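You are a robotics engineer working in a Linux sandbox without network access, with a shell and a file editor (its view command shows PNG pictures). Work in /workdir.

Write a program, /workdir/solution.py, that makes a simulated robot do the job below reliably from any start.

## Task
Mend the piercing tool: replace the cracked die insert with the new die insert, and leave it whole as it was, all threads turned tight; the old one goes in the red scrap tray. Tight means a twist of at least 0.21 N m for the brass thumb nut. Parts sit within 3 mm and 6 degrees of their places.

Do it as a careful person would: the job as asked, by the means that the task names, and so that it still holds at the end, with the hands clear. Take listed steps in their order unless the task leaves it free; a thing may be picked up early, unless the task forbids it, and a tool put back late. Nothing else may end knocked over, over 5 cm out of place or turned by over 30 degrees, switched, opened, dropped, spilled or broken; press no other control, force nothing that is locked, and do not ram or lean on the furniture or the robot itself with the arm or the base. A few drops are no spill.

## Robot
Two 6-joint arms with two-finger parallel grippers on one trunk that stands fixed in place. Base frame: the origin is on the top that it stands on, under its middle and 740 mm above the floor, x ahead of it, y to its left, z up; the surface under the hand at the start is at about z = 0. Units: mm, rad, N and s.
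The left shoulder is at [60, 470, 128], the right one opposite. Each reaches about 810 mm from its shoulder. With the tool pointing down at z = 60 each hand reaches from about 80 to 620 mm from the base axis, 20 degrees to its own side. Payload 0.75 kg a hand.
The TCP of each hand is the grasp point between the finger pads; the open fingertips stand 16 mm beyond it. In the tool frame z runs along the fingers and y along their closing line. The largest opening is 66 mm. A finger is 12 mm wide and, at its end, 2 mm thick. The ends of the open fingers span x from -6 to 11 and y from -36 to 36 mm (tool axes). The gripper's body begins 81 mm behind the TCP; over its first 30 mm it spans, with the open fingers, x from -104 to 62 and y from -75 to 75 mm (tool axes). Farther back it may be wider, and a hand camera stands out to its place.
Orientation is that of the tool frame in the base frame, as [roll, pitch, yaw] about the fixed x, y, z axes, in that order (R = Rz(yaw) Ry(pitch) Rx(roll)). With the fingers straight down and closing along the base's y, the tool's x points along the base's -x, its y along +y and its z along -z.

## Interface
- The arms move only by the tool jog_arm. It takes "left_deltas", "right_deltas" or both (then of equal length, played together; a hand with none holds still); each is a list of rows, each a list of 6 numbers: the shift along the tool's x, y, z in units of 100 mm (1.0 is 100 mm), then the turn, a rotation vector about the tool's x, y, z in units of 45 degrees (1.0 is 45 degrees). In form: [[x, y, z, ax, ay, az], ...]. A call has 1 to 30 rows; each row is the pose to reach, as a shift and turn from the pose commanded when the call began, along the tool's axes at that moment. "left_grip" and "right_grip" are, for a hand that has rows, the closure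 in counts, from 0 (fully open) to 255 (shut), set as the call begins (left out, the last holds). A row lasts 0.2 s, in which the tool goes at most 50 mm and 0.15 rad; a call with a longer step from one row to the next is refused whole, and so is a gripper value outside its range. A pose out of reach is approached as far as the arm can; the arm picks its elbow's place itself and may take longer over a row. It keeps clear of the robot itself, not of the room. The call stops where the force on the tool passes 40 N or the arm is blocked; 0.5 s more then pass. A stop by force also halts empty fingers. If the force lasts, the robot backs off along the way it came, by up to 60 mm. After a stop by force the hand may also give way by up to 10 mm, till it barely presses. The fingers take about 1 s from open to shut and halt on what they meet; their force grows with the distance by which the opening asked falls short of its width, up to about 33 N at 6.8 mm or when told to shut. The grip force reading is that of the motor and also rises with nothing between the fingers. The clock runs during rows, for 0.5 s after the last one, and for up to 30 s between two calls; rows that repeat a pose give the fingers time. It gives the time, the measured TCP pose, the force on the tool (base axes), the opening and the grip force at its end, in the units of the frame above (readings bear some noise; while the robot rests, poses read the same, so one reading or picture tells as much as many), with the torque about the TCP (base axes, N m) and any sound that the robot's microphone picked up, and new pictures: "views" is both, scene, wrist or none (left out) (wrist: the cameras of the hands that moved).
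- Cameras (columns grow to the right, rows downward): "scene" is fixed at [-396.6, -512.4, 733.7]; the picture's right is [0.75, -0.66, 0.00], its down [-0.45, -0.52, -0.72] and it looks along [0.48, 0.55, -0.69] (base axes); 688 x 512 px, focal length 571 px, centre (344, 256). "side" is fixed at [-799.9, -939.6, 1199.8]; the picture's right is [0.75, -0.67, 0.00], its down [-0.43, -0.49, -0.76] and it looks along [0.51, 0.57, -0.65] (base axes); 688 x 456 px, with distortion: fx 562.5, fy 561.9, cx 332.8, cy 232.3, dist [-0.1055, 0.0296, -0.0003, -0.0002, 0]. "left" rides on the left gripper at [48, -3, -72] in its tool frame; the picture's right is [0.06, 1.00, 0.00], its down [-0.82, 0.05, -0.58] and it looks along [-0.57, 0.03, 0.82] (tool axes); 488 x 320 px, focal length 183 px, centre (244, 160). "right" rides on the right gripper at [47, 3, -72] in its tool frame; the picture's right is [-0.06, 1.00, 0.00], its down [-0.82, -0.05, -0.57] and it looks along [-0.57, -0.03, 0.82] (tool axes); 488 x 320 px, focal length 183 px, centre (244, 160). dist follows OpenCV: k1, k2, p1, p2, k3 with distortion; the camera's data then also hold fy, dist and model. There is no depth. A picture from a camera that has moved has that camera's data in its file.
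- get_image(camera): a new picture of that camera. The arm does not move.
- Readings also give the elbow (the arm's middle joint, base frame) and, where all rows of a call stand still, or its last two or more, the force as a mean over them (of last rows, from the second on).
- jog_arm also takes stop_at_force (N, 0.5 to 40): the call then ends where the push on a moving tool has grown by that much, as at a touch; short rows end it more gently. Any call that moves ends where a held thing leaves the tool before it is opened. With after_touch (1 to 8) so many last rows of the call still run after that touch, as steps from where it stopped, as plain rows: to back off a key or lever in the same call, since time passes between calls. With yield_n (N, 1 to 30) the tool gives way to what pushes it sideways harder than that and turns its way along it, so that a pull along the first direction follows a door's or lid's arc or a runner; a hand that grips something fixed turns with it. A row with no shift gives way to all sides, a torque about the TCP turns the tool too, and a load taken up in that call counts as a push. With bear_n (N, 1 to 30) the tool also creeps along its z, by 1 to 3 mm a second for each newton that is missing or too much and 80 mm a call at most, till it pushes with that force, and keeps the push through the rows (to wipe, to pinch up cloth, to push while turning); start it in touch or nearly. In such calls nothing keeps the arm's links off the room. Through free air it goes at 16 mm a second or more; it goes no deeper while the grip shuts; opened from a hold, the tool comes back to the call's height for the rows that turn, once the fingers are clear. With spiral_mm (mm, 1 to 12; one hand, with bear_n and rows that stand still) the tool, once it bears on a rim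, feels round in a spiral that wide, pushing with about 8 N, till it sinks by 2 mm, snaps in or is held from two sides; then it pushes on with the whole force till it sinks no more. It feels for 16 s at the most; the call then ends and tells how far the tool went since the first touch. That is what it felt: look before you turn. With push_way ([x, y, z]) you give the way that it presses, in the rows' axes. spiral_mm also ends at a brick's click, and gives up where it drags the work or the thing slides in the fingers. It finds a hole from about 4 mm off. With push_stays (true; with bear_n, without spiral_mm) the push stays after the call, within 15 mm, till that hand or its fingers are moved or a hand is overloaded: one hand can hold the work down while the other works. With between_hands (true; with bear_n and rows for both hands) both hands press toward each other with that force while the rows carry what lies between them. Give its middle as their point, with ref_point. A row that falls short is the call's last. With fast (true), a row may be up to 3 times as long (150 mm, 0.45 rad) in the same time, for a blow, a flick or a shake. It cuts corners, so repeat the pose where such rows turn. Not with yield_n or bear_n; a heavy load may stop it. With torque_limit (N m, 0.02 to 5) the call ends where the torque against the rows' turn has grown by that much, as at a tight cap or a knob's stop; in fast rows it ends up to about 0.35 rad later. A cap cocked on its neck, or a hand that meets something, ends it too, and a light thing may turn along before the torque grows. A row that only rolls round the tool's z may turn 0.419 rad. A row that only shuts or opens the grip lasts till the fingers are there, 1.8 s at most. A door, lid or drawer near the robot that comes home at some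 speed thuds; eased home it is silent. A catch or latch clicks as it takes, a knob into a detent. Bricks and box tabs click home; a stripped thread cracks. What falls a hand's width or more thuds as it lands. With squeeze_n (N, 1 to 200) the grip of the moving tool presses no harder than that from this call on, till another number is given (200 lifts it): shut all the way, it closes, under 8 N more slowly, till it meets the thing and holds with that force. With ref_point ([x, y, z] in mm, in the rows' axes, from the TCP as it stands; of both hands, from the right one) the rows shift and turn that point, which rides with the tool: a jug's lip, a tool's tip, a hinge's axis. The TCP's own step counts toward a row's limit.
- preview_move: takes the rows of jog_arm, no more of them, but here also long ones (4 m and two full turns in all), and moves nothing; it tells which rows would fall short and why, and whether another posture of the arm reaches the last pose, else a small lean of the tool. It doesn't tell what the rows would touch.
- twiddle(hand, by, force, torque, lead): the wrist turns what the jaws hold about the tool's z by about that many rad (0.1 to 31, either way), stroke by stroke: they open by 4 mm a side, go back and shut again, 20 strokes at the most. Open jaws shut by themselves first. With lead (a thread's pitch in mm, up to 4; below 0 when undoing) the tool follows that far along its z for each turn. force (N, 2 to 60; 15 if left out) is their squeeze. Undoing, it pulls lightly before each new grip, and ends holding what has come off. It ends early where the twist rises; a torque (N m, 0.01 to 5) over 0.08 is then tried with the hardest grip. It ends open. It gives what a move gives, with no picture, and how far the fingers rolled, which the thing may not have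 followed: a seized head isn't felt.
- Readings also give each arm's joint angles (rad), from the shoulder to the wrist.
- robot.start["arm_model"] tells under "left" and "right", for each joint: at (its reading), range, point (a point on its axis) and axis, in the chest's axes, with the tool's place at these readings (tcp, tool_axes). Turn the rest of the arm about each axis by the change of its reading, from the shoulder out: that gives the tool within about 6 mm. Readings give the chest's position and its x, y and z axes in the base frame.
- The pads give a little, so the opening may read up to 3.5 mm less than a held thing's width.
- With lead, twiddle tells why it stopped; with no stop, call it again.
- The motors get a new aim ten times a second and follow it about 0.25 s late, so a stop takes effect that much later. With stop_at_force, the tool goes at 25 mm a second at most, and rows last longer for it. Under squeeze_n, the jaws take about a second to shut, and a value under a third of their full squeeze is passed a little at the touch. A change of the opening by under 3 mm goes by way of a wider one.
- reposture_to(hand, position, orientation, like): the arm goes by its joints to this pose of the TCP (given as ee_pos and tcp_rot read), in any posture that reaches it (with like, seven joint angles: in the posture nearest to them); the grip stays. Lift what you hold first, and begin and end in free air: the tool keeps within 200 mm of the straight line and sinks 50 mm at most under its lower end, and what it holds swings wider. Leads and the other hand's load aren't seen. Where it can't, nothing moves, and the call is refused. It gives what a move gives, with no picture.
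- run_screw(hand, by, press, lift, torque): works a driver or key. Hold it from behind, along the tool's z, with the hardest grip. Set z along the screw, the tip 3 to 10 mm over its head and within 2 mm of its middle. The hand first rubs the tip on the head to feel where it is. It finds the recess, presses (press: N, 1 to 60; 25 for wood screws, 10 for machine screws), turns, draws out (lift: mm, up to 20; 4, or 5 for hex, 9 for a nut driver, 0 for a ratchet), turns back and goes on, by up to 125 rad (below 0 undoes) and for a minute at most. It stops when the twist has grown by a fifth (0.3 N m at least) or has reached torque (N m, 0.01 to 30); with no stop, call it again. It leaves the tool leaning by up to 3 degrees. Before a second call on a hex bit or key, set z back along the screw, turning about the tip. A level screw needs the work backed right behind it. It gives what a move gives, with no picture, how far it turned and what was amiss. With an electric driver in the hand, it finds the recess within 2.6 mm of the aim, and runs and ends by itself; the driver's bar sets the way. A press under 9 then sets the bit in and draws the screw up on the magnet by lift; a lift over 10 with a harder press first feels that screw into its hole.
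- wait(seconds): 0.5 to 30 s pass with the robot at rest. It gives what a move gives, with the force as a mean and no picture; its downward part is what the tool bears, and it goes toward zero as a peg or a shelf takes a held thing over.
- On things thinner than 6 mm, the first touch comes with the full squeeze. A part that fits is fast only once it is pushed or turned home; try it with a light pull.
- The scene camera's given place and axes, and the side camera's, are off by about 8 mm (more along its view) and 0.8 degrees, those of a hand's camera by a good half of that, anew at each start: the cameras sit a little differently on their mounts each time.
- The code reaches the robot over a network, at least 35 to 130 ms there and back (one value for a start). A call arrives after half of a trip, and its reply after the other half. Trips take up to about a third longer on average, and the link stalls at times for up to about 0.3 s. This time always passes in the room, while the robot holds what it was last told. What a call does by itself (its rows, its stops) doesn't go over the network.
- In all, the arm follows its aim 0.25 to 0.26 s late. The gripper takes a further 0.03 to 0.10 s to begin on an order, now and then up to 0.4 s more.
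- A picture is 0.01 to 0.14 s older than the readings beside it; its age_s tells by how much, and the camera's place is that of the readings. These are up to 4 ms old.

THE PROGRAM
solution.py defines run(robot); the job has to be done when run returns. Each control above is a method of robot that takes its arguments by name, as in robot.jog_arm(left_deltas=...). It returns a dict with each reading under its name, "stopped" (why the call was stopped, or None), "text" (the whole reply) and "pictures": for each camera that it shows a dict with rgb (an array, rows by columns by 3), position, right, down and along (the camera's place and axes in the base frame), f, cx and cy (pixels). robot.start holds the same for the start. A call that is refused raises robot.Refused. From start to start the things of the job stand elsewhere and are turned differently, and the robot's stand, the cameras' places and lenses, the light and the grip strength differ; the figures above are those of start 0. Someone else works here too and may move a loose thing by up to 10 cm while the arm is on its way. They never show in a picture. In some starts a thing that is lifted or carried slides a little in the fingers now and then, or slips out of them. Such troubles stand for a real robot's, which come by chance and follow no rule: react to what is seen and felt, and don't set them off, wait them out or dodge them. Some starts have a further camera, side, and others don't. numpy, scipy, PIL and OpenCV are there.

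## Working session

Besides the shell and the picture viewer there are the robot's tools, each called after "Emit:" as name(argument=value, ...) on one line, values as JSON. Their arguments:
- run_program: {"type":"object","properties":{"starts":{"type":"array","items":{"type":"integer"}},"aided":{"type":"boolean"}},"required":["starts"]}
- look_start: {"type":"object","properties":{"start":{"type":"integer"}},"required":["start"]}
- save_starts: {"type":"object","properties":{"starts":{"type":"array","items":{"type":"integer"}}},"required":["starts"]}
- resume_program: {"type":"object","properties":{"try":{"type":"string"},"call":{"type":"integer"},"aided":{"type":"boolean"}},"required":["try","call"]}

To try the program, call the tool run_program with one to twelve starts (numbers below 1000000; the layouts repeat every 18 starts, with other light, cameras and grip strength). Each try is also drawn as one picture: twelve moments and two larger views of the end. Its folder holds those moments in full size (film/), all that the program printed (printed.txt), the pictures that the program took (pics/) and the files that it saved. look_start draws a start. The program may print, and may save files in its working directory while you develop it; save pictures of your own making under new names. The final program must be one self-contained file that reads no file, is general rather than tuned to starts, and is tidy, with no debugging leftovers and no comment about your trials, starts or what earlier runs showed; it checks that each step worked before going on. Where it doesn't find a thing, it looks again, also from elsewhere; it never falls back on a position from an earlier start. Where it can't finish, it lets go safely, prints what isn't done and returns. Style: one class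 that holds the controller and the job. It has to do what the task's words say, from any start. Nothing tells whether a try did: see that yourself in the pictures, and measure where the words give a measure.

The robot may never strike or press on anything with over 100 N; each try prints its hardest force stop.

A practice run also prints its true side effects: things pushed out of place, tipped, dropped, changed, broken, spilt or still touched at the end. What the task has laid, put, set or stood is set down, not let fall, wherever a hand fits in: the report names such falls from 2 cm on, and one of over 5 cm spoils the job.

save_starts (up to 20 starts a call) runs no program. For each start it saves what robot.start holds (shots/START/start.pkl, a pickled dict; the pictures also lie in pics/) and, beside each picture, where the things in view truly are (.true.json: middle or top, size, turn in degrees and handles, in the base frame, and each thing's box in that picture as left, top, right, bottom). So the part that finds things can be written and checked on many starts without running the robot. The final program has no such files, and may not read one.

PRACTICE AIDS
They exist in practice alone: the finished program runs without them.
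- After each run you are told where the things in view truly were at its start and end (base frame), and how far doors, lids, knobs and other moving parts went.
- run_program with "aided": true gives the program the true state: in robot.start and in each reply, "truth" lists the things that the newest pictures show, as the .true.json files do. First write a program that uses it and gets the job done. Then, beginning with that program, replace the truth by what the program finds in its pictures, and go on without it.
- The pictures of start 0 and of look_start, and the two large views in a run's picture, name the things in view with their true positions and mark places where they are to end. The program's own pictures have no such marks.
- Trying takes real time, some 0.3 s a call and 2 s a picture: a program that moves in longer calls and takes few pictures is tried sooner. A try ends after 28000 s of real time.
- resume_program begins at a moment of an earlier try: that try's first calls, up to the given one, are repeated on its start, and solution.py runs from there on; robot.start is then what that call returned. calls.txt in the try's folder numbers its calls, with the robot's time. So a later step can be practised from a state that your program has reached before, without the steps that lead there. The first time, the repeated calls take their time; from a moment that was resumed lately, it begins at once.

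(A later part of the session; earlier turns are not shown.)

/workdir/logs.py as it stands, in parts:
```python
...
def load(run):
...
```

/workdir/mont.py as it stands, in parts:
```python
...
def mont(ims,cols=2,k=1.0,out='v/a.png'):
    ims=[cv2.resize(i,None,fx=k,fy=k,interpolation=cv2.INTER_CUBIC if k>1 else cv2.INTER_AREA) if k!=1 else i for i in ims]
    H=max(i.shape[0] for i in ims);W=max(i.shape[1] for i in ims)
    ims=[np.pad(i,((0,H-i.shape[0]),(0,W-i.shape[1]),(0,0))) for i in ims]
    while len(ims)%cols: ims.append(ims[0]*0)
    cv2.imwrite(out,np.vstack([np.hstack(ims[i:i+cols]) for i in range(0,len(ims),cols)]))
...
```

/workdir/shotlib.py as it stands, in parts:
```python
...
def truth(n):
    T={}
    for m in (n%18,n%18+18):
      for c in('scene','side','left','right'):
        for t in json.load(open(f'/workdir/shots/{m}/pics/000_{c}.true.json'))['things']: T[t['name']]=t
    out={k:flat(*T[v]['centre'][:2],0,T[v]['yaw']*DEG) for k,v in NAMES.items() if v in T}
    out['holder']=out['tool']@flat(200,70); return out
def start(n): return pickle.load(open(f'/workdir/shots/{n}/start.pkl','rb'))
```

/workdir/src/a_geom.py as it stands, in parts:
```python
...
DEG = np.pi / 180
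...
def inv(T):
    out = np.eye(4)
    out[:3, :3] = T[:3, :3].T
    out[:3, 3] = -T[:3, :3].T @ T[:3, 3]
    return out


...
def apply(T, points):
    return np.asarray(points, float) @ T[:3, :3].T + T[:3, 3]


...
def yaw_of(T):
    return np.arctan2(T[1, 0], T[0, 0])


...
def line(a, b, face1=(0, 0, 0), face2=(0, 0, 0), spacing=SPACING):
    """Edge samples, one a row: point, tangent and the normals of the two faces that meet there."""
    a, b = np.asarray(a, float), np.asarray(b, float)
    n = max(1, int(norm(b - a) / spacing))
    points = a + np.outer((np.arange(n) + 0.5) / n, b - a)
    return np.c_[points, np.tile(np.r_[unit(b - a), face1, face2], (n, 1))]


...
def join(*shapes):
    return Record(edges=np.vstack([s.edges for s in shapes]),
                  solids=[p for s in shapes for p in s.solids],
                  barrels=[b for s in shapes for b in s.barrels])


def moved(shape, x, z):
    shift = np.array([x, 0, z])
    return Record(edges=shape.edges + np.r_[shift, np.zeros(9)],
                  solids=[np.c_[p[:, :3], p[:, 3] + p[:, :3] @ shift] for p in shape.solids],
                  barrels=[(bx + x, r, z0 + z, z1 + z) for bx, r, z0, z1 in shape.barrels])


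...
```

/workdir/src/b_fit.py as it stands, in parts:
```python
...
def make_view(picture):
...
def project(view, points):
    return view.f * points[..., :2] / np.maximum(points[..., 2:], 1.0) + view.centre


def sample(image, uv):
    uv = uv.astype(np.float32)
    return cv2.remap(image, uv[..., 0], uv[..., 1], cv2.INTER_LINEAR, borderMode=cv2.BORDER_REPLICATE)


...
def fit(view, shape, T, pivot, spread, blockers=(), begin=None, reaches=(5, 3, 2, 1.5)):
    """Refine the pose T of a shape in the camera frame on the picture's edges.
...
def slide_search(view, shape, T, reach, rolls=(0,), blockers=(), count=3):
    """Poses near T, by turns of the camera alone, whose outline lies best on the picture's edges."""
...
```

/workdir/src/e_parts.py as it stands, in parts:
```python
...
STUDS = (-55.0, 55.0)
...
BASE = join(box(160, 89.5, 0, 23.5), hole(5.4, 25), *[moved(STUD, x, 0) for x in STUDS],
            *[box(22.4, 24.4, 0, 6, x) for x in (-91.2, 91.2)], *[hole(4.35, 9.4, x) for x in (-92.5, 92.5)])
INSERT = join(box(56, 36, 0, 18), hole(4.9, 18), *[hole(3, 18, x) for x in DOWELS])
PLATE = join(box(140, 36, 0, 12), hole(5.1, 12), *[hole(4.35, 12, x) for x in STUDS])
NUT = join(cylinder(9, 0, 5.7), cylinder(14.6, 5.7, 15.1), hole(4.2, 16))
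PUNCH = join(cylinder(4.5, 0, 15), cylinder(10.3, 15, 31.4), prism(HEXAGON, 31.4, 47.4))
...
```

```bash
cd /workdir && cat core.py logs.py mont.py shotlib.py t14.py t15.py ident.py; for i in 5 6 7 8 9; do echo "--- exp$i"; cat exp$i.py; done; ls runs; ls runs/011*
```

```text
import glob
for _f in sorted(glob.glob('/workdir/src/*.py')): exec(compile(open(_f).read(),_f,'exec'))
from logs import *
from mont import mont
def canvas(view,k=2,gam=0.7):
    im=(255*(np.clip(view.image,0,255)/255)**gam).astype('u1')[:,:,::-1]
    return cv2.resize(im,None,fx=k,fy=k,interpolation=cv2.INTER_CUBIC)
def dots(im,uv,k=2,col=(0,255,0)):
    for u,v in np.round((np.asarray(uv)+0.5)*k-0.5).astype(int):
        if 0<=u<im.shape[1] and 0<=v<im.shape[0]: im[v,u]=col
def readpose(r,h):
    T=pose(r[h+'_ee_pos']); T[:3,:3]=Rotation.from_euler('xyz',r[h+'_tcp_rot']).as_matrix(); return T
def nominal(h):
    s=1 if h=='right' else -1
    cam=pose([47.4,2.8*s,-71.7]); r=np.array([-.06*s,.998,0]); a=np.array([-.574,-.0345*s,.818])
    cam[:3,:3]=Rotation.from_matrix(np.c_[r,np.cross(a,r),a]).as_matrix(); return cam
def calib(views,h):
    M=[]
    for v in views:
        f=fit(v,finger_shape(66),inv(nominal(h)),np.eye(4),[3,3,6,.005,.005,.005],reaches=(24,16,10,6,4,2,1.5)); M.append(six(inv(nominal(h))@inv(f.T)))
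    m=np.median(M,0); return nominal(h)@pose(m[:3],m[3:]),np.array(M)
def fitdims(build,P,items,keys,its=3,fitf=False):
    """items: Records with view,T,blockers; refines dims P (dict) and the poses"""
    for it in range(its):
        H=np.zeros((len(keys)+1,)*2); g=np.zeros(len(keys)+1); sh=build(P); res=[]
        alts=[build({**P,k:P[k]+1e-4}) for k in keys]
        for o in items:
            f=fit(o.view,sh,o.T,o.T,[30,30,30,.3,.3,.3],o.blockers,reaches=(3,2,1.5)); o.T=f.T; o.score=f.score
            seen=outline(o.view,sh,o.T,o.blockers); dist,idx=cKDTree(sh.edges[:,:3]).query(seen.points); ok=dist<1e-6
            reach=3 if it<its-2 else 1.5
            off,st=find_edges(o.view,seen,reach); w=ok*seen.weight*np.clip((st-2.5)/12,0,1)/(1+(off/(0.35*reach))**2)
            d=lambda pts,T=o.T:((project(o.view,apply(T,pts))-seen.uv)*seen.normal).sum(1)/1e-4*ok
            A=np.array([d(a.edges[idx,:3]) if len(a.edges)==len(sh.edges) else 0*off for a in alts]+[((seen.uv-o.view.centre)*seen.normal).sum(1)/o.view.f*fitf]).T
            B=np.array([d(seen.points,o.T@pose(e[:3],e[3:])) for e in 1e-4*np.eye(6)]).T
            Q=np.linalg.solve(B.T@(w[:,None]*B)+1e-6*np.eye(6),B.T@(w[:,None]*np.c_[A,off])); R=np.c_[A,off]-B@Q
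            H+=R[:,:-1].T@(w[:,None]*R[:,:-1]); g+=R[:,:-1].T@(w*R[:,-1]); res.append(np.median(abs(off[w>.3])))
        H+=np.eye(len(H))*.05; step=np.linalg.solve(H,g)
        for k,s in zip(keys,step): P[k]+=s
        for o in items: o.view.f+=step[-1]
    sd=.4*np.sqrt(np.diag(np.linalg.inv(H)))
    print(' '.join(f'{k}={P[k]:.2f}({s:.2f})' for k,s in zip(keys,sd)),'f',round(items[0].view.f,2),'res',np.median(res).round(3),'scores',np.percentile([o.score for o in items],[0,10,50,100]))
    return P
def views(run):
    """hand views of a run made with devx: list of (view, call number, truth)"""
    L={e[0]:e for e in load(run)}; out=[]
    with open(rundir(run)+'/views.pkl','rb') as f:
        while True:
            try: n,h,T,loc,mount,op,tool,tcp=pickle.load(f)
            except EOFError: break
            v=make_view(pic(run,L[n],h)); mask_fingers(v,mount,op); v.T=T; v.located=loc; v.n=n; v.tool=tool; v.tcp=tcp; v.mount=mount; v.opening=op; v.truth=L[n][3].get('truth'); v.hand=h; out.append(v)
    return out
def crop(v,P,half,k=6,shape=None,T=None):
    u=project(v,np.asarray(P,float)); im=canvas(v,k)
    if shape is not None: dots(im,outline(v,shape,T).uv,k); dots(im,outline(v,shape,T).uv+1/k,k)
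    im=np.pad(im,((half*k,)*2,(half*k,)*2,(0,0))); x,y=np.clip(np.round(u),0,v.size-1).astype(int)*k
    return im[y:y+2*half*k,x:x+2*half*k]
import pickle,cv2,glob,os,re,numpy as np
np.set_printoptions(precision=2,suppress=True,linewidth=220)
def rundir(run):
    run=str(run)
    if os.path.isdir(run): return run
    a,_,b=run.partition(':')
    return glob.glob(f'/workdir/runs/{int(a):03d}_'+(f'start{b}' if b else '*'))[0]
def load(run):
    run=rundir(run); L=[]
    with open(run+'/log.pkl','rb') as f:
        while True:
            try: L.append(pickle.load(f))
            except (EOFError,pickle.UnpicklingError): break
    for cam in ('left','right','scene','side'):
        files=sorted(glob.glob(f'{run}/pics/*_{cam}.png'),key=lambda f:[int(x) for x in re.findall(r'\d+',os.path.basename(f))])
        E=[e for e in L if cam in e[3]['pictures']]
        if len(E)!=len(files): print('picture count differs',cam,len(E),len(files)); files=files[len(files)-len(E):] if len(files)>len(E) else [None]*(len(E)-len(files))+files
        for e,f in zip(E,files): e[3]['pictures'][cam]['file']=f
    return L
def pic(run,entry,cam):
    p=dict(entry[3]['pictures'][cam]); p['rgb']=cv2.imread(p['file'])[:,:,::-1].copy(); return p
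import cv2,sys,numpy as np
def mont(ims,cols=2,k=1.0,out='v/a.png'):
    ims=[cv2.resize(i,None,fx=k,fy=k,interpolation=cv2.INTER_CUBIC if k>1 else cv2.INTER_AREA) if k!=1 else i for i in ims]
    H=max(i.shape[0] for i in ims);W=max(i.shape[1] for i in ims)
    ims=[np.pad(i,((0,H-i.shape[0]),(0,W-i.shape[1]),(0,0))) for i in ims]
    while len(ims)%cols: ims.append(ims[0]*0)
    cv2.imwrite(out,np.vstack([np.hstack(ims[i:i+cols]) for i in range(0,len(ims),cols)]))
if __name__=='__main__':
    ims=[]
    for f in sys.argv[3:]:
        i=cv2.imread(f); cv2.putText(i,f.split('/')[-1][:-4],(3,12),0,0.4,(0,200,0),1); ims.append(i)
    mont(ims,int(sys.argv[1]),float(sys.argv[2]))
def plot(ys,W=760,H=150,cols=None,title=''):
    """ys: list of series; first sets the scale"""
    im=np.full((H,W,3),255,'u1'); lo,hi=min(np.min(y) for y in ys),max(np.max(y) for y in ys); hi+=1e-9
    Y=lambda y:(H-8-(np.asarray(y)-lo)/(hi-lo)*(H-16)).astype(int)
    cv2.line(im,(0,int(Y(0))),(W,int(Y(0))),(200,200,200))
    for y,c in zip(ys,[(0,0,0),(0,170,0),(200,0,200),(0,140,255)]):
        X=np.linspace(40,W-5,len(y)).astype(int); cv2.polylines(im,[np.c_[X,Y(y)].astype('i4')],False,c,1,cv2.LINE_AA)
    if cols is not None:
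        for x,y,c in zip(X,Y(ys[0]),cols): cv2.circle(im,(int(x),int(y)),2,(0,0,255) if c>0 else (255,0,0) if c<0 else (160,160,160),-1)
    cv2.putText(im,f'{hi:.1f} {title}',(0,10),0,.4,(0,0,0)); cv2.putText(im,f'{lo:.1f}',(0,H-3),0,.4,(0,0,0)); im[-1]=0
    return im
from core import *
import json
NAMES={'tool':'stripper plate','new':'new die insert','tray':'red scrap tray','leaflet':'leaflet'}
def truth(n):
    T={}
    for m in (n%18,n%18+18):
      for c in('scene','side','left','right'):
        for t in json.load(open(f'/workdir/shots/{m}/pics/000_{c}.true.json'))['things']: T[t['name']]=t
    out={k:flat(*T[v]['centre'][:2],0,T[v]['yaw']*DEG) for k,v in NAMES.items() if v in T}
    out['holder']=out['tool']@flat(200,70); return out
def start(n): return pickle.load(open(f'/workdir/shots/{n}/start.pkl','rb'))
from shotlib import *
import time,sys
from multiprocessing import Pool
cv2.setNumThreads(1)
TOOL=join(BASE,moved(INSERT,0,25),moved(PLATE,0,47),*[moved(NUT,x,59) for x in STUDS],moved(PUNCH,0,44))
TH=dict(tool=Record(shape=TOOL,symmetry=np.pi,colour=BLUE),tray=Record(shape=TRAY,symmetry=np.pi,colour=RED),holder=Record(shape=HOLDER,symmetry=np.pi/2,colour=DARK),new=Record(shape=INSERT,symmetry=np.pi,colour=STEEL))
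def job(n):
    s=start(n); t=truth(n); o=''
    for c in sys.argv[1:]:
        v=make_view(s['pictures'][c]); o+='%2d %s'%(n,c[:2]); t0=time.time()
        for k,th in TH.items():
            R=search(v,th,(200,0),480); d=[norm((f.T-t[k])[:2,3]) for f in R]; good=[i for i,x in enumerate(d) if x<55]; bad=[f.merit for f,x in zip(R,d) if x>=55]
            o+=' | '+k[:2]+(' %2.0f %.2f t%.2f'%(d[good[0]],R[good[0]].merit,R[good[0]].tint) if good else ' --           ')+' f%.2f'%max(bad+[0])+('!' if not good or good[0] else ' ')
        o+=' %.1fs\n'%(time.time()-t0)
    return o
print(''.join(Pool(2).map(job,range(36))))
from shotlib import *
from scipy.optimize import least_squares
def sheet(P):
    a,b=np.array([0,P['y0'],P['z0']]),np.array([0,P['y1'],P['z1']]); w=np.array([P['w']/2,0,0])
    return Record(edges=np.vstack([line(a-w,a+w,spacing=6.1),line(b-w,b+w,spacing=6.1),line(a-w,b-w,spacing=6.1),line(a+w,b+w,spacing=6.1)]),solids=[],barrels=[])
TOOL=join(BASE,moved(INSERT,0,25),moved(PLATE,0,47),*[moved(NUT,x,59) for x in STUDS],moved(PUNCH,0,44))
P=dict(w=420,y0=-96,z0=1,y1=37,z1=265); ims=[]
for n,c in((0,'scene'),(9,'scene'),(5,'scene'),(16,'side'),(1,'scene'),(15,'scene')):
    v=make_view(start(n)['pictures'][c]); t=truth(n); T=inv(v.T)@t['tool']
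    best=max([fit(v,TOOL,T,np.eye(4),[6,6,10,.012,.012,.012],begin=b) for b in slide_search(v,TOOL,T,25)],key=lambda f:f.score); v.T=t['tool']@inv(best.T)
    im=canvas(v,1)
    def d(p,col):
        for u in project(v,apply(inv(v.T),p)): cv2.circle(im,tuple(int(x) for x in u.round()),1,col,-1)
    if 'leaflet' in t: d(apply(t['leaflet'],sheet(P).edges[:,:3]),(0,255,0)); d(apply(t['leaflet'],[(210,96,0),(-210,96,0)]),(0,0,255))
    d(np.r_[ring(0,0,42,0),ring(0,0,42,45)][::4,:3],(0,255,0)); d([(x,0,z) for x in (0,-50,-100) for z in range(0,601,50)],(0,255,255))
    ims.append(im)
mont(ims,3,0.72)
from core import *
from mont import plot
def series(run,h):
    L=load(run); ch=make_chain(L[0][3],h); cmd=readpose(L[0][3],h); q=ch.at.copy(); out=[]
    for n,name,kw,r in L:
        if h+'_ee_pos' not in r: continue
        T=readpose(r,h); qa=np.array(r[h+'_joint angles'])[JOINTS]; q=solve_joints(ch,T,qa); q=solve_joints(ch,T,q)
        path=[]
        if 'out of reach' in r['text'] or name in('twiddle','reposture_to'): cmd=T
        elif name=='jog_arm' and h+'_deltas' in kw:
            qq=out[-1].qc
            for row in np.array(kw[h+'_deltas'])*ROW_UNITS:
                c=cmd@pose(row[:3],row[3:]); qq=solve_joints(ch,c,qq); qq=solve_joints(ch,c,qq); path.append(qq)
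            cmd=c
            if r['stopped']: cmd=T
        elif out: continue
        qc=solve_joints(ch,cmd,solve_joints(ch,cmd,q)); J=forward(ch,q)[1]
        tau=J[:3].T@np.array(r[h+'_contact_force'])/1000+J[3:].T@np.array(r[h+'_moment'])
        out.append(Record(n=n,q=q,qa=qa,qc=qc,tau=tau,path=np.array(path),T=T,t=r['t'],text=r['text']))
    return ch,out
if __name__=='__main__':
    import sys
    ch,S=series(sys.argv[1],sys.argv[2]); print(len(S))
    d=np.array([s.qc-s.q for s in S])*1000; tau=np.array([s.tau for s in S]); dq=np.r_[np.zeros((1,6)),np.diff([s.q for s in S],axis=0)]*1000
    ims=[]
    for j in range(6):
        k=np.polyfit(tau[:,j],d[:,j],1); res=d[:,j]-np.polyval(k,tau[:,j]); print(j,k,res.std(),'q-qa',np.std([s.q[j]-s.qa[j] for s in S])*1000)
        ims.append(plot([d[:,j],np.polyval(k,tau[:,j])],W=1100,H=150,cols=np.sign(dq[:,j])*(abs(dq[:,j])>2),title=f'j{j+1}'))
    mont(ims,1)
--- exp5
def run(robot):
    s=X.__new__(X); s.robot=Rec(robot); s.restore('nut'); L,R=s.arms
    def roll(angle,rise=0,opening=None,wait=0,step=0.41,**k):
        n=int(np.ceil(abs(angle)/step))
        rows=[np.zeros(6)]*wait+[np.array([0,0,-rise,0,0,angle])*i/n/ROW_UNITS for i in range(1,n+1)]
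        try: r=s.jog(R,rows,opening,**k)
        except s.robot.Refused as e:
            say('REFUSED',e); r=s.jog(R,[x*(0,0,0,0,0,1) for x in rows],opening,**k)
        s.state(R,'t=%.1f roll %.2f M %s ff %s'%(r['t'],angle,r['right_moment'],r['right_finger_force'])); return r
    g=s.at(55,0,79,-100); s.move(R,g); s.settle(R,g); s.look(R); s.settle(R,g)
    for k in range(26):
        roll(-200*DEG,0.7,opening=0,wait=1,views='wrist' if k%2==0 else 'none'); s.tell('nut')
        if k>=4 and k%2==0:
            z0=s.tcp(R)[2,3]; s.jog(R,np.array([[0,0,-6,0,0,0],[0,0,-12,0,0,0],[0,0,-12,0,0,0]])/ROW_UNITS); s.state(R,'pulled')
            if s.tcp(R)[2,3]-z0>3: break
            s.jog(R,np.array([[0,0,12,0,0,0]])/ROW_UNITS)
        roll(200*DEG,0,opening=42,wait=1)
    s.look(R); s.tell('nut')
    s.nuts[1].seated=False; R.load=s.nuts[1]; R.load.in_hand=pose((0,0,19))@FINGERS_DOWN
    s.move(R,s.at(55,0,115,0),step=6); s.look(R); s.tell('nut'); s.save('nutoff')
    for p in ((55,0,115,60),(40,0,120,-60),(20,0,115,0),(120,0,100,0)):
        s.move(R,s.at(*p)); s.look(R); s.tell('nut')
--- exp6
def run(robot):
    s=X.__new__(X); s.robot=Rec(robot); s.restore('nutoff'); L,R=s.arms
    def roll(angle,rise=0,opening=None,wait=0,step=0.41,**k):
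        n=int(np.ceil(abs(angle)/step))
        rows=[np.zeros(6)]*wait+[np.array([0,0,-rise,0,0,angle])*i/n/ROW_UNITS for i in range(1,n+1)]
        r=s.jog(R,rows,opening,**k)
        s.state(R,'t=%.1f roll %.2f M %s ff %s'%(r['t'],angle,r['right_moment'],r['right_finger_force'])); return r
    g=s.at(56,0,96,100); s.move(R,g,step=8); s.settle(R,g); s.look(R); s.settle(R,g); s.look(R); s.tell('nut')
    for k in range(7):
        s.jog(R,np.array([[0,0,1,0,0,0],[0,0,2,0,0,0]])/ROW_UNITS,views='wrist' if k==6 else 'none'); s.state(R,'down'); s.tell('nut')
    for k in range(18):
        r=roll(200*DEG,-0.7,opening=0,wait=1,step=0.3,torque_limit=0.25,views='wrist'); s.tell('nut')
        if r['stopped']: break
        roll(-200*DEG,0,opening=42,wait=1)
    roll(-100*DEG,0,opening=42,wait=1)
    roll(0.001,0,opening=0,wait=1)
    for k in range(12):
        r=roll(0.02,0,views='wrist' if k%3==2 else 'none'); s.tell('nut')
        if abs(r['right_moment'][2])>0.6: break
    roll(0.001,0,opening=42,wait=1)
    s.move(R,s.at(55,0,125,0),step=6); s.look(R); s.tell('nut')
--- exp7
def run(robot):
    s=X.__new__(X); s.robot=Rec(robot); s.restore('nutoff'); L,R=s.arms
    R.load.in_hand=pose((0,0,22))@FINGERS_DOWN
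    s.xput(R,s.tool@flat(140,0),45,85); s.tell('nut'); s.rise(R,125,25)
    n=s.nuts[0]; s.xpick(R,n,20,-100,45,lift=False)
    for k in range(16):
        s.roll(R,-200*DEG,-0.7,opening=0)
        if k>=7:
            g=s.tcp(R); s.move(R,shifted(g,(0,0,4)),step=2,touching=True,ease=0); s.state(R,'pulled %d'%k); s.look(R); s.tell('nut')
            if s.tcp(R)[2,3]-g[2,3]>2.7: break
            s.move(R,g,touching=True,ease=1)
        s.roll(R,200*DEG,0,opening=42)
    n.T=shifted(n.T,(0,0,11)); s.hold(R,n); s.rise(R,112); s.look(R); s.tell('nut')
    s.xput(R,s.tool@flat(90,80,0,-100*DEG),45,85); s.tell('nut'); s.rise(R,110,25)
    for p in ((20,0,110,0),(-30,0,100,40),(-20,0,100,-50),(40,0,100,-90),(10,0,100,90)):
        s.move(R,s.at(*p)); s.look(R)
    s.xpick(R,s.plate,18,0,52); s.look(R); s.rise(R,80,3); s.look(R); s.tell('plate','bush'); s.rise(R,105,4); s.look(R); s.tell('plate','bush'); s.save('plate')
    s.xput(R,s.tool@flat(-20,90),50,58); s.tell('plate'); s.rise(R,110,25)
    for p in ((20,0,110,0),(-30,0,100,40),(-20,0,100,-50),(40,0,100,-90),(10,0,100,90),(0,0,100,0)):
        s.move(R,s.at(*p)); s.look(R)
    s.xpick(R,s.old,20,0,52); s.look(R); s.rise(R,55,3); s.look(R); s.tell('cracked'); s.rise(R,72,4); s.look(R); s.tell('cracked'); s.save('insert')
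    s.xput(R,s.tool@flat(10,-85),50,52); s.tell('cracked'); s.rise(R,110,25)
    for p in ((20,0,110,0),(-30,0,100,40),(-20,0,100,-50),(40,0,100,-90),(10,0,100,90),(0,0,100,0),(10,0,65,0),(0,0,65,50),(0,0,65,-50),(0,0,100,0)):
        s.move(R,s.at(*p)); s.look(R)
    s.save('bare')
--- exp8
def run(robot):
    s=X.__new__(X); s.robot=Rec(robot); op=robot.start['right_opening']; z=robot.start['right_ee_pos'][2]
    kind='nutoff' if op<32 else 'plate' if z>85 else 'insert'
    s.restore(kind); L,R=s.arms; p=R.load; p.weight=dict(nutoff=.6,plate=4.6,insert=2.7)[kind]
    T,lead,pins=dict(nutoff=(flat(55,0,66),7,(0,)),plate=(flat(0,0,47),26,STUDS),insert=(flat(0,0,25),7,DOWELS))[kind]
    if kind=='nutoff': p.in_hand=pose((0,0,22))@FINGERS_DOWN; T=T@flat(0,0,0,100*DEG)
    for off in ((0,0,0),(1,0,0),(0,-1,0),(-1.5,0,0),(0,2,0),(2.5,-1,0),(-2,-2,0),(0,0,2 if kind=='plate' else 5),(0,0,0)):
        ok=s.xinsert(R,s.tool@T,lead,off,pins); s.look(R); s.tell('nut' if kind=='nutoff' else 'plate' if kind=='plate' else 'cracked')
        if off!=(0,0,0) or s.robot.count<40: Mender.move(s,R,shifted(s.tcp(R),(0,0,lead+6)),step=4)
    if kind!='nutoff' or not ok: return
    s.save('nuton')
    for k in range(16):
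        r=s.roll(R,200*DEG,0.7,opening=0,step=0.3,torque_limit=0.2,views='wrist'); s.state(R,'stroke M %s'%r['right_moment']); s.tell('nut')
        if r['stopped']: break
        s.roll(R,-200*DEG,0,opening=42); R.load=None
        s.settle(R,s.at(55,0,max(84-.7*k,78),100),1.0,2)
    s.grip(R,42); s.move(R,s.at(55,0,78,30)); s.settle(R,s.at(55,0,78,30),.7,2); s.grip(R,0); s.save('snug')
    for k in range(14):
        r=s.roll(R,0.02,views='wrist' if k%3==2 else 'none'); s.state(R,'tighten M %s'%r['right_moment']); s.tell('nut')
        if abs(r['right_moment'][2])>0.7: break
    s.grip(R,42); s.move(R,s.at(55,0,125,0),step=6); s.look(R); s.tell('nut')
--- exp9
def run(robot):
    s=X.__new__(X); s.robot=Rec(robot); s.restore('snug'); L,R=s.arms
    def step(a):
        r=s.roll(R,a,views='wrist'); y=[t['yaw'] for t in r['truth'] if 'nut' in t['name'] and t['centre'][1]<-50]
        say('%.1f nut %s M %.2f open %.1f'%(yaw_of(inv(s.tool)@s.tcp(R))/DEG,y,r['right_moment'][2],R.opening)); return r['right_moment'][2]
    for k in range(18): step(-0.05)
    say('tighten')
    for k in range(40):
        if step(0.05)>0.42: break
    s.grip(R,42); s.grip(R,0); say('loosen')
    for k in range(14): step(-0.05)
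002_start13
004_start2
005_start10
005_start17
005_start4
006_start17
007_start17
007_start2
008_start17
008_start2
009_start17
010_start17
011_start17
012_start17
013_start17
014_start17
015_start17
calls.txt
dev.txt
film
film.png
log.pkl
pics
printed.txt
solution.py
views.pkl
```

View /workdir/start0/pics/000_scene.png

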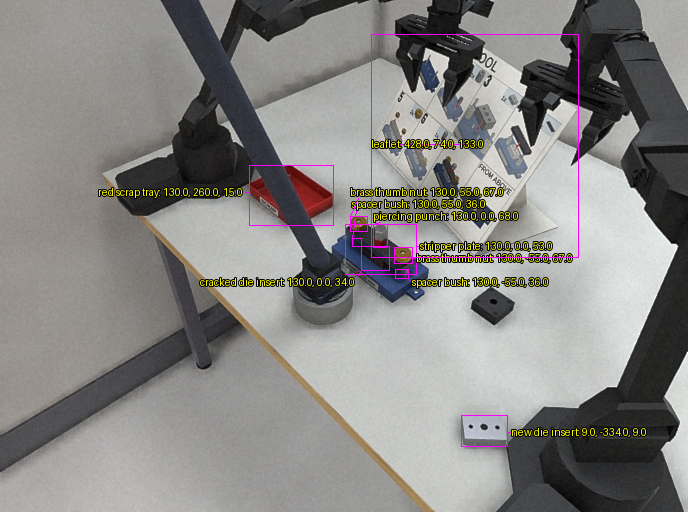

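```bash
cd /workdir && cat > t16.py <<'E'
from shotlib import *
for n in range(18):
    t=truth(n); s=start(n); s2=start(n+18)
    f=lambda k:'(%4.0f,%4.0f,%4.0f)'%(*t[k][:2,3],yaw_of(t[k])/DEG) if k in t else '--'
    L=inv(t['tool'])@t['new']
    print(n,'tool',f('tool'),'new',f('new'),'local (%4.0f,%4.0f)'%tuple(L[:2,3]),'tray',f('tray'),'leaf',f('leaflet'),'L',np.round(s['left_ee_pos']),'R',np.round(s['right_ee_pos']),'side' in s['pictures'],'side' in s2['pictures'])
s=start(0); print(s.keys()); print(s['arm_model']['right']); print(json.load(open('shots/0/pics/000_scene.true.json')))
E
python3 t16.py; cat runs/011_start17/printed.txt | tail -30 | cut -c1-250
```

```text
0 tool ( 130,   0, -90) new (   9,-334, -44) local ( 334,-121) tray ( 130, 260, -90) leaf ( 428,  74,-107) L [286.  49. 271.] R [ 306. -179.  268.] True True
1 tool ( 120,  50,  90) new ( 217, 155, -34) local ( 105, -97) tray ( 120,-210,  90) leaf -- L [302. 186. 244.] R [349. -61. 241.] True True
2 tool ( 180, -50, -90) new (  96,-181, 156) local ( 131, -84) tray ( 180, 210, -90) leaf ( 436,-137,-106) L [352.  49. 244.] R [ 278. -221.  310.] True True
3 tool ( 130,   0, -90) new (  23,-293,  58) local ( 293,-107) tray ( 130, 260, -90) leaf ( 394,  80, -88) L [335. 117. 243.] R [ 313. -167.  287.] True True
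4 tool ( 130,   0, -90) new ( 116,-321,-167) local ( 321, -14) tray ( 130, 260, -90) leaf ( 424,-119, -76) L [280.  76. 270.] R [ 315. -161.  243.] True True
5 tool ( 180, -50, -90) new (  40,-213,-140) local ( 163,-140) tray ( 180, 210, -90) leaf ( 440, -84, -85) L [352.  45. 242.] R [ 302. -289.  302.] True True
6 tool ( 130,   0, -90) new (  27,-194, -52) local ( 194,-103) tray ( 130, 260, -90) leaf ( 417,   0, -77) L [332. 124. 243.] R [ 335. -114.  243.] True True
7 tool ( 130,   0, -90) new (  54,-264, -65) local ( 264, -76) tray ( 130, 260, -90) leaf ( 374,  66,-107) L [342.  95. 242.] R [ 322. -148.  244.] True True
8 tool ( 130,   0, -90) new ( 128,-231,  68) local ( 231,  -2) tray ( 130, 260, -90) leaf ( 390,-100, -72) L [276.  89. 289.] R [ 334. -118.  243.] True True
9 tool ( 180, -50, -90) new (  82,-107,  96) local (  57, -98) tray ( 180, 210, -90) leaf ( 426, -94, -74) L [346.  79. 242.] R [ 316. -160.  283.] True True
10 tool ( 180, -50, -90) new ( 292, -82,  16) local (  32, 112) tray ( 180, 210, -90) leaf ( 491, -27,-106) L [280.  76. 277.] R [ 324. -145.  244.] True True
11 tool ( 180,   0, -90) new ( 216,-300, 139) local ( 300,  36) tray ( 180, 260, -90) leaf ( 399,  28,-101) L [327. 137. 243.] R [ 313. -167.  282.] True True
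12 tool ( 130,   0, -90) new (  -1,-207,  -2) local ( 207,-131) tray ( 130, 260, -90) leaf ( 360, -47, -98) L [335. 116. 243.] R [ 335. -114.  242.] True True
13 tool ( 180, -50, -90) new ( 109,-228,  47) local ( 178, -71) tray ( 180, 210, -90) leaf ( 433,   7, -87) L [290.  22. 242.] R [ 414. -316.  244.] True True
14 tool ( 180,   0, -90) new (  41,-150,-122) local ( 150,-139) tray ( 180, 260, -90) leaf ( 428,-112, -77) L [327. 137. 243.] R [ 328. -134.  243.] True True
15 tool ( 120,  50,  90) new ( 261, 173, 104) local ( 123,-141) tray ( 120,-210,  90) leaf -- L [359. 300. 266.] R [287. -45. 271.] True True
16 tool ( 370,   0,  90) new ( 426, 193, -88) local ( 193, -56) tray ( 370,-260,  90) leaf ( 184, -66,  92) L [338. 105. 243.] R [ 323. -147.  264.] True True
17 tool ( 180, -50, -90) new (  50,-152,-175) local ( 102,-130) tray ( 180, 210, -90) leaf ( 454, -92, -80) L [341.  96. 243.] R [ 291. -202.  282.] True True
dict_keys(['stopped', 'text', 't', 'left_ee_pos', 'left_tcp_rot', 'left_contact_force', 'left_moment', 'left_opening', 'left_finger_force', 'left_joint angles', 'left_elbow', 'right_ee_pos', 'right_tcp_rot', 'right_contact_force', 'right_moment', 'right_opening', 'right_finger_force', 'right_joint angles', 'right_elbow', 'chest position', 'chest axes', 'pictures', 'arm_model'])
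{'at': [0.86848, 0.09146, 0.0, 1.32558, 0.00052, 1.73364, 0.86708], 'range': [[-3.05433, 3.05433], [-1.81514, 1.22173], [0.0, 0.0], [0.03491, 3.10669], [-3.05433, 3.05433], [-1.8326, 2.19911], [-3.05433, 3.05433]], 'point': [[60.0, -470.0, -48.0], [60.0, -470.0, 0.0], [60.0, -470.0, 0.0], [116.0, -403.8, 293.3], [243.7, -252.9, 324.0], [307.5, -177.5, 339.3], [306.9, -178.2, 234.5]], 'axis': [[0.0, 0.0, 1.0], [-0.7634, 0.6459, 0.0], [0.0, 0.0, 0.0], [-0.7634, 0.6459, 0.0], [0.6383, 0.7544, 0.1531], [-0.7634, 0.6459, 0.0004], [-0.0063, -0.0067, -1.0]], 'slides': [False, False, False, False, False, False, False], 'tcp': [306.3, -178.8, 139.5], 'tool_axes': [[-1.0, -0.0007, 0.0055], [-0.0007, 1.0, -0.0067], [-0.0055, -0.0067, -1.0]]}
{'time_s': 0.0, 'things': [{'name': 'new die insert', 'centre': [9.0, -334.0, 9.0], 'size': [56.0, 36.0, 18.0], 'yaw': -44.0, 'tilt': 0, 'foot_top_z': [0.0, 18.0], 'box': [461, 415, 507, 446]}, {'name': 'stripper plate', 'centre': [130.0, 0.0, 53.0], 'size': [140.0, 36.0, 12.0], 'yaw': -90.0, 'tilt': 0, 'foot_top_z': [47.0, 59.0], 'box': [345, 224, 416, 274]}, {'name': 'piercing punch', 'centre': [130.0, 0.0, 68.0], 'size': [22.0, 25.0, 49.0], 'yaw': -90.0, 'tilt': 0, 'foot_top_z': [44.0, 93.0], 'box': [373, 224, 387, 247]}, {'name': 'spacer bush', 'centre': [130.0, 55.0, 36.0], 'size': [22.0, 22.0, 22.0], 'yaw': -90.0, 'tilt': 0, 'foot_top_z': [25.0, 47.0], 'box': [352, 238, 361, 246]}, {'name': 'spacer bush', 'centre': [130.0, -55.0, 36.0], 'size': [22.0, 22.0, 22.0], 'yaw': -90.0, 'tilt': 0, 'foot_top_z': [25.0, 47.0], 'box': [395, 269, 408, 278]}, {'name': 'brass thumb nut', 'centre': [130.0, 55.0, 67.0], 'size': [30.0, 30.0, 16.0], 'yaw': -90.0, 'tilt': 0, 'foot_top_z': [59.0, 75.0], 'box': [350, 216, 367, 231]}, {'name': 'brass thumb nut',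 'centre': [130.0, -55.0, 67.0], 'size': [30.0, 30.0, 16.0], 'yaw': -90.0, 'tilt': 0, 'foot_top_z': [59.0, 75.0], 'box': [394, 247, 412, 263]}, {'name': 'cracked die insert', 'centre': [130.0, 0.0, 34.0], 'size': [56.0, 36.0, 18.0], 'yaw': -90.0, 'tilt': 0, 'foot_top_z': [25.0, 43.0], 'box': [361, 246, 389, 270]}, {'name': 'leaflet', 'centre': [428.0, 74.0, 133.0], 'size': [420.0, 193.0, 265.0], 'yaw': -107.0, 'tilt': 0, 'foot_top_z': [0.0, 265.0], 'box': [371, 34, 578, 257]}, {'name': 'red scrap tray', 'centre': [130.0, 260.0, 15.0], 'size': [150.0, 110.0, 30.0], 'yaw': -90.0, 'tilt': 0, 'foot_top_z': [0.0, 30.0], 'box': [249, 165, 333, 225]}]}
```

```bash
cd /workdir && python3 - <<'E'
from mont import *
ims=[]
for n in range(18):
    i=cv2.imread(f'shots/{n}/pics/000_scene.png'); cv2.putText(i,str(n),(5,40),0,1.3,(0,200,0),3); ims.append(i)
mont(ims,5,0.45)
E
```

```text
(no output)
```

View /workdir/v/a.png

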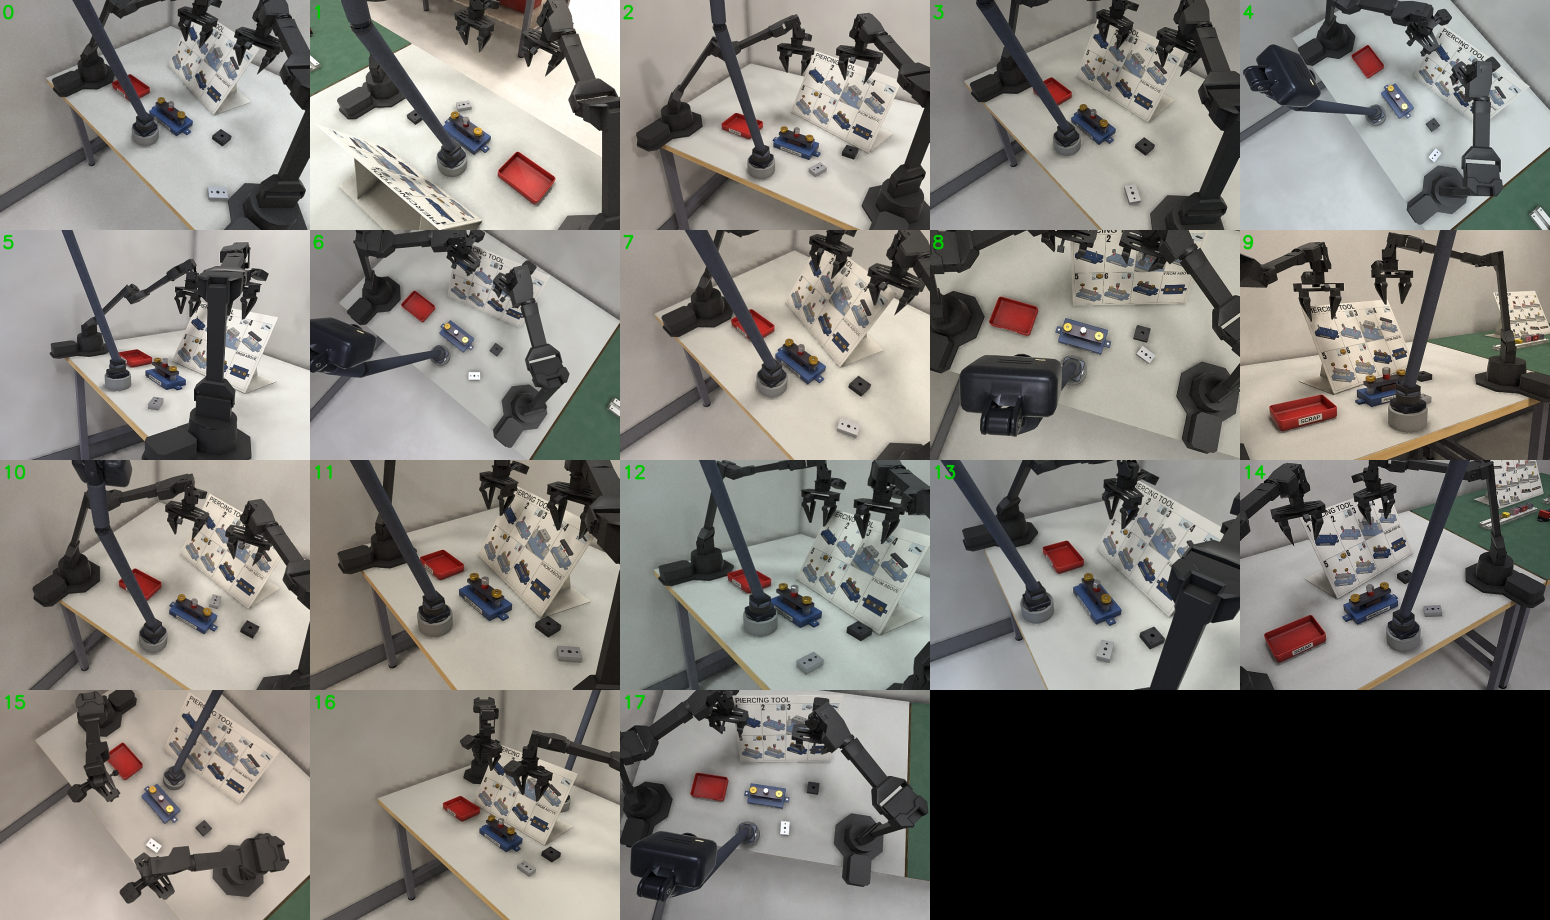

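```bash
cd /workdir && cat > t17.py <<'E'
from shotlib import *
TOOL=join(BASE,moved(INSERT,0,25),moved(PLATE,0,47),*[moved(NUT,x,59) for x in STUDS],moved(PUNCH,0,44))
def reg(n,c):
    v=make_view(start(n)['pictures'][c]); t=truth(n); T=inv(v.T)@t['tool']
    best=max([fit(v,TOOL,T,np.eye(4),[6,6,10,.012,.012,.012],begin=b) for b in slide_search(v,TOOL,T,25)],key=lambda f:f.score); v.T=t['tool']@inv(best.T); v.s=best.score
    return v,t
if __name__=='__main__':
    ims=[];ms=[]
    for n,c in ((2,'scene'),(20,'scene'),(14,'scene'),(17,'scene'),(15,'scene'),(3,'scene')):
        v,t=reg(n,c)
        if 'leaflet' in t:
            u,w=np.meshgrid(np.arange(-240,240,1.),np.arange(320,-20,-1.)); a=np.arctan2(264,133)
            P=apply(t['leaflet'],np.dstack([u,-96+w*np.cos(a),1+w*np.sin(a)])); im=sample(v.image,project(v,apply(inv(v.T),P))).astype('u1')[:,:,::-1].copy()
            for k in range(-200,201,50): cv2.line(im,(k+240,330),(k+240,339),(0,0,255))
            for k in range(0,301,50): cv2.line(im,(0,320-k),(10,320-k),(0,0,255))
            ims.append(im)
    for n,c in ((0,'side'),(5,'side'),(13,'side'),(12,'scene'),(1,'side'),(7,'side')):
        v,t=reg(n,c); u,w=np.meshgrid(np.arange(-280,80,1.5),np.arange(490,-20,-1.5)); im=sample(v.image,project(v,apply(inv(v.T),np.dstack([u,0*u,w])))).astype('u1')[:,:,::-1].copy()
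        for k in range(-250,51,50):
            for z in range(0,500,50): cv2.circle(im,(int((k+280)/1.5),int((490-z)/1.5)),1,(0,255,255),-1)
        ms.append(im); print(n,v.T[:3,3])
    mont(ims[:3]+[np.hstack(ms[i:i+2]) for i in (0,2,4)],3)
E
python3 t17.py
```

```text
0 [-807.16 -946.45 1207.07]
5 [-332.23  478.16  778.17]
13 [ -432.73 -1184.4   1151.33]
12 [-410.11 -583.31  505.62]
1 [ 983.03 1084.84  949.26]
7 [-764.55 -814.93 1243.26]
```

View /workdir/v/a.png

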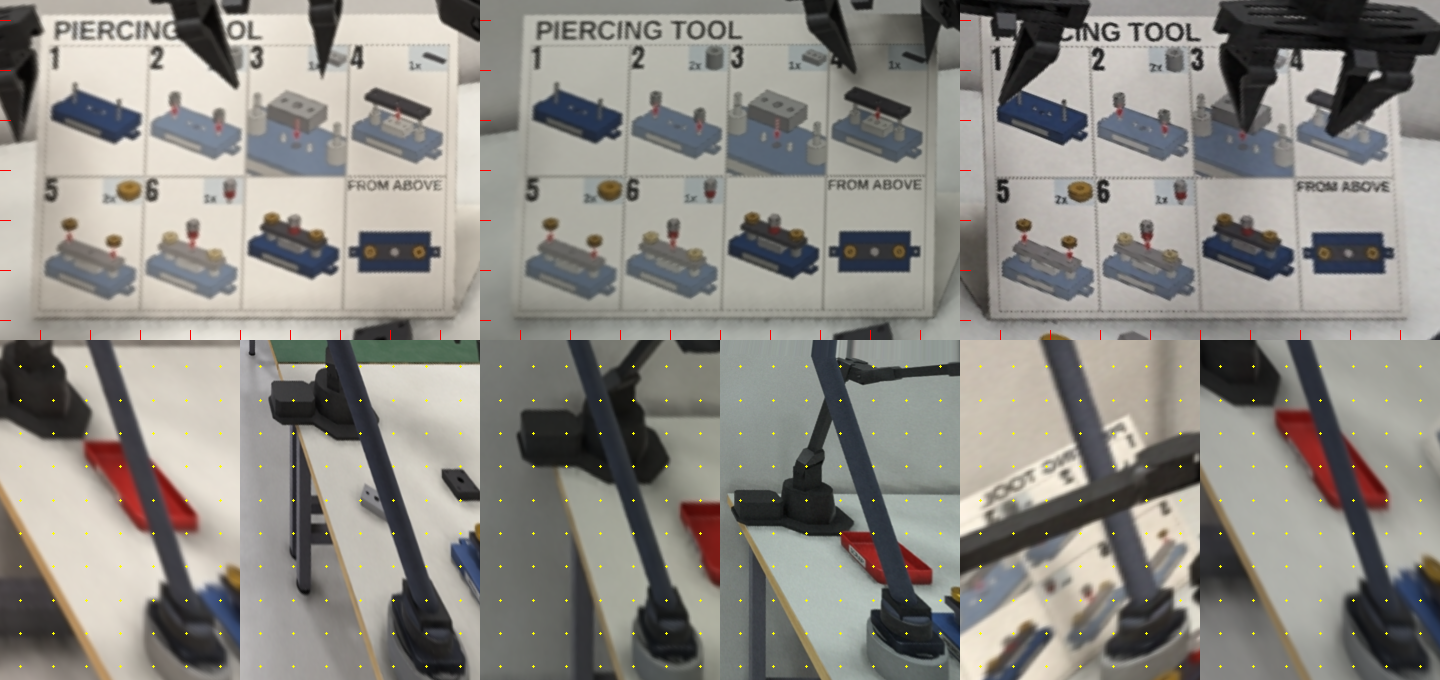

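```bash
cd /workdir && grep -h -E "roll|stroke|tighten" runs/012_start17/dev.txt runs/014_start17/dev.txt runs/013_start17/dev.txt | cut -c1-150 | head -50; grep -h "#" runs/012_start17/dev.txt | cut -c1-220 | sort -k3 | uniq -f2 | head
```

```text
108 stroke M [-0.18, 0.31, 0.01] r [55.   0.  84.8] z-axis [-0.6 -2.8] yaw -99.3 F [-1.9 -3.3  7.9] open 26.9 slack [ -4.6  13.7  12.2 -10.1 -16.3  13
112 stroke M [-0.17, 0.12, 0.0] r [55.2 -0.5 83.3] z-axis [-0.8 -0.7] yaw -99.4 F [3.9 9.8 0. ] open 28.9 slack [-1.2 -5.3 -0.8  1.9  0.4  6.2]
115 stroke M [-0.04, -0.09, 0.1] r [55.5 -0.5 82.9] z-axis [-0.9 -0.8] yaw -99.2 F [-2.1  2.3 -0.6] open 27.2 slack [-2.4 10.2 -5.7 -3.9  2.7 11.3]
117 stroke M [0.55, -0.18, 0.04] r [55.4  0.2 82.8] z-axis [-1.  -0.6] yaw -99.7 F [-1.7 -3.4  0.1] open 28.6 slack [-1.6 11.6 -5.4 -2.   3.5  3.2]
119 stroke M [-0.37, 0.02, 0.1] r [55.2 -0.7 82.2] z-axis [-1.  -0.8] yaw -99.3 F [-2.2  2.   0.4] open 27.9 slack [-2.5 10.6 -3.4 -5.  -0.2 10.5]
121 stroke M [-0.46, -0.05, 0.07] r [54.9 -0.9 81.5] z-axis [-1.  -0.6] yaw -99.1 F [-1.   1.8  0.4] open 27.0 slack [-4.6 11.3 -4.6 -2.1  2.8 10.2]
123 stroke M [0.61, -0.22, 0.0] r [55.2  0.3 80.9] z-axis [-1.1 -0.5] yaw -99.4 F [-1.6 -5.5 -1. ] open 29.0 slack [-2.3 12.  -5.2 -0.   4.1  5.5]
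125 stroke M [-0.37, -0.02, 0.14] r [55.3  0.2 80.7] z-axis [-1.  -0.6] yaw -99.6 F [0.5 4.8 4.2] open 27.0 slack [-1.5 12.4 -3.9 -2.   1.2  4.2]
127 stroke M [0.64, -0.14, -0.06] r [55.3  0.2 80.4] z-axis [-1.1 -0.5] yaw -99.5 F [-1.6 -7.6  0.3] open 28.9 slack [-1.8 14.2 -5.  -1.2  2.6  4.5]
129 stroke M [-0.34, 0.01, 0.08] r [55.4 -0.5 79.7] z-axis [-1.  -0.6] yaw -99.1 F [2.1 6.8 5.9] open 27.2 slack [-3.  13.9 -4.3 -2.  -0.1 10.7]
131 stroke M [0.34, 0.01, -0.02] r [55.4  0.5 79.3] z-axis [-1.1 -0.6] yaw -99.3 F [ 0.1 -0.9  2.5] open 28.7 slack [-0.4 14.1 -3.4 -2.2 -0.2 10.3]
133 stroke M [-0.04, -0.01, -0.15] r [57.9 -0.8 78.8] z-axis [ 0.3 -1. ] yaw -29.9 F [0.2 0.5 0.8] open 27.6 slack [0. 0. 0. 0. 0. 0.]
139 tighten M [0.3, -0.08, 0.07] r [55.8  0.5 76.9] z-axis [0.4 0.1] yaw 29.3 F [ 0.   1.8 -0.1] open 27.8 slack [  0.9 -10.3  -3.4  -4.5  -1.9  17.2]
140 tighten M [0.47, -0.16, 0.1] r [56.   0.5 76.9] z-axis [0.4 0.2] yaw 28.1 F [-1.1 -2.  -0.2] open 27.6 slack [ -0.1 -10.   -3.8  -2.   -2.1  14.1]
141 tighten M [0.41, -0.13, 0.06] r [56.2  0.6 76.9] z-axis [0.5 0.1] yaw 27.0 F [-0.5 -2.4  0.2] open 27.3 slack [  0.3 -10.2  -3.5  -1.9  -3.5  15.4
142 tighten M [0.37, -0.1, 0.04] r [56.4  0.6 77. ] z-axis [0.5 0.1] yaw 26.0 F [-0.8 -1.   0.3] open 27.2 slack [ 0.8 -9.8 -3.7 -2.7 -4.2 18.3]
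143 tighten M [0.15, -0.07, 0.16] r [56.4  0.5 77. ] z-axis [0.5 0. ] yaw 24.6 F [-1.4 -2.   0.3] open 27.0 slack [  0.9 -10.   -3.5  -3.5  -4.7  14.8
144 tighten M [-0.07, 0.15, 0.1] r [56.3  0.5 77.1] z-axis [0.5 0. ] yaw 23.7 F [ 0.7  1.7 -0.7] open 27.0 slack [  0.9 -10.   -3.1  -3.4  -4.9  18.6]
145 tighten M [-0.16, 0.18, 0.2] r [56.3  0.5 77.1] z-axis [0.5 0.1] yaw 22.7 F [2.7 0.4 0.3] open 27.0 slack [ 0.4 -9.5 -3.8 -2.5 -3.8 20.8]
146 tighten M [-0.17, 0.22, 0.24] r [56.3  0.5 77.1] z-axis [0.5 0. ] yaw 21.5 F [ 1.1  2.  -0.4] open 26.9 slack [ 0.8 -9.7 -3.4 -3.3 -4.3 20.6]
147 tighten M [-0.34, 0.17, 0.3] r [56.3  0.5 77.2] z-axis [0.4 0.1] yaw 20.7 F [2.5 5.5 0.8] open 26.9 slack [ 0.4 -9.1 -3.9 -2.4 -3.6 25.7]
148 tighten M [-0.16, 0.17, 0.29] r [56.3  0.6 77.2] z-axis [0.5 0.1] yaw 19.8 F [1.3 1.  0.2] open 26.9 slack [-0.7 -9.6 -3.2 -0.1 -4.6 28.6]
149 tighten M [-0.17, 0.2, 0.37] r [56.3  0.6 77.2] z-axis [0.5 0.1] yaw 18.7 F [1.5 1.1 0.3] open 26.9 slack [-0.7 -9.5 -3.4 -0.1 -4.4 28.5]
150 tighten M [0.0, 0.14, 0.41] r [56.2  0.6 77.3] z-axis [0.4 0.2] yaw 17.9 F [ 0.6 -1.1 -0.4] open 27.0 slack [-1.7 -8.9 -3.9  1.8 -3.3 32.7]
151 tighten M [0.09, 0.1, 0.45] r [56.2  0.6 77.3] z-axis [0.4 0.2] yaw 16.8 F [ 0.3 -1.8 -1.4] open 27.0 slack [-1.7 -8.8 -4.   1.9 -3.1 33.6]
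152 tighten M [0.11, 0.11, 0.51] r [56.2  0.6 77.3] z-axis [0.5 0.3] yaw 15.9 F [ 0.5 -2.2  0.9] open 27.0 slack [-2.3 -9.7 -2.7  3.2 -5.  36.4]
tighten
   # 133 ['stopped in row 11 (right hand): the torque grew by the amount asked; the commanded pose is now the measured one']
   # 67 ['the right tool went since the first touch: [-1.9, 0.3, -5.4]', 'stopped in row 3 (right hand): it sank and bears again, or is held from two sides; the commanded pose is now the measured one']
   # 82 ['the right tool went since the first touch: [-14.5, -1.5, -8.4]', 'stopped in row 3 (right hand): it sank and bears again, or is held from two sides; the commanded pose is now the measured one']
   # 93 ['the right tool went since the first touch: [1.1, 0.8, -6.5]', 'stopped in row 3 (right hand): it sank and bears again, or is held from two sides; the commanded pose is now the measured one']
   # 55 ['the right tool went since the first touch: [1.2, -2.5, -6.5]', 'stopped in row 3 (right hand): it sank and bears again, or is held from two sides; the commanded pose is now the measured one']
   # 40 ['the right tool went since the first touch: [2.4, -0.2, -6.6]', 'stopped in row 3 (right hand): it sank and bears again, or is held from two sides; the commanded pose is now the measured one']
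```

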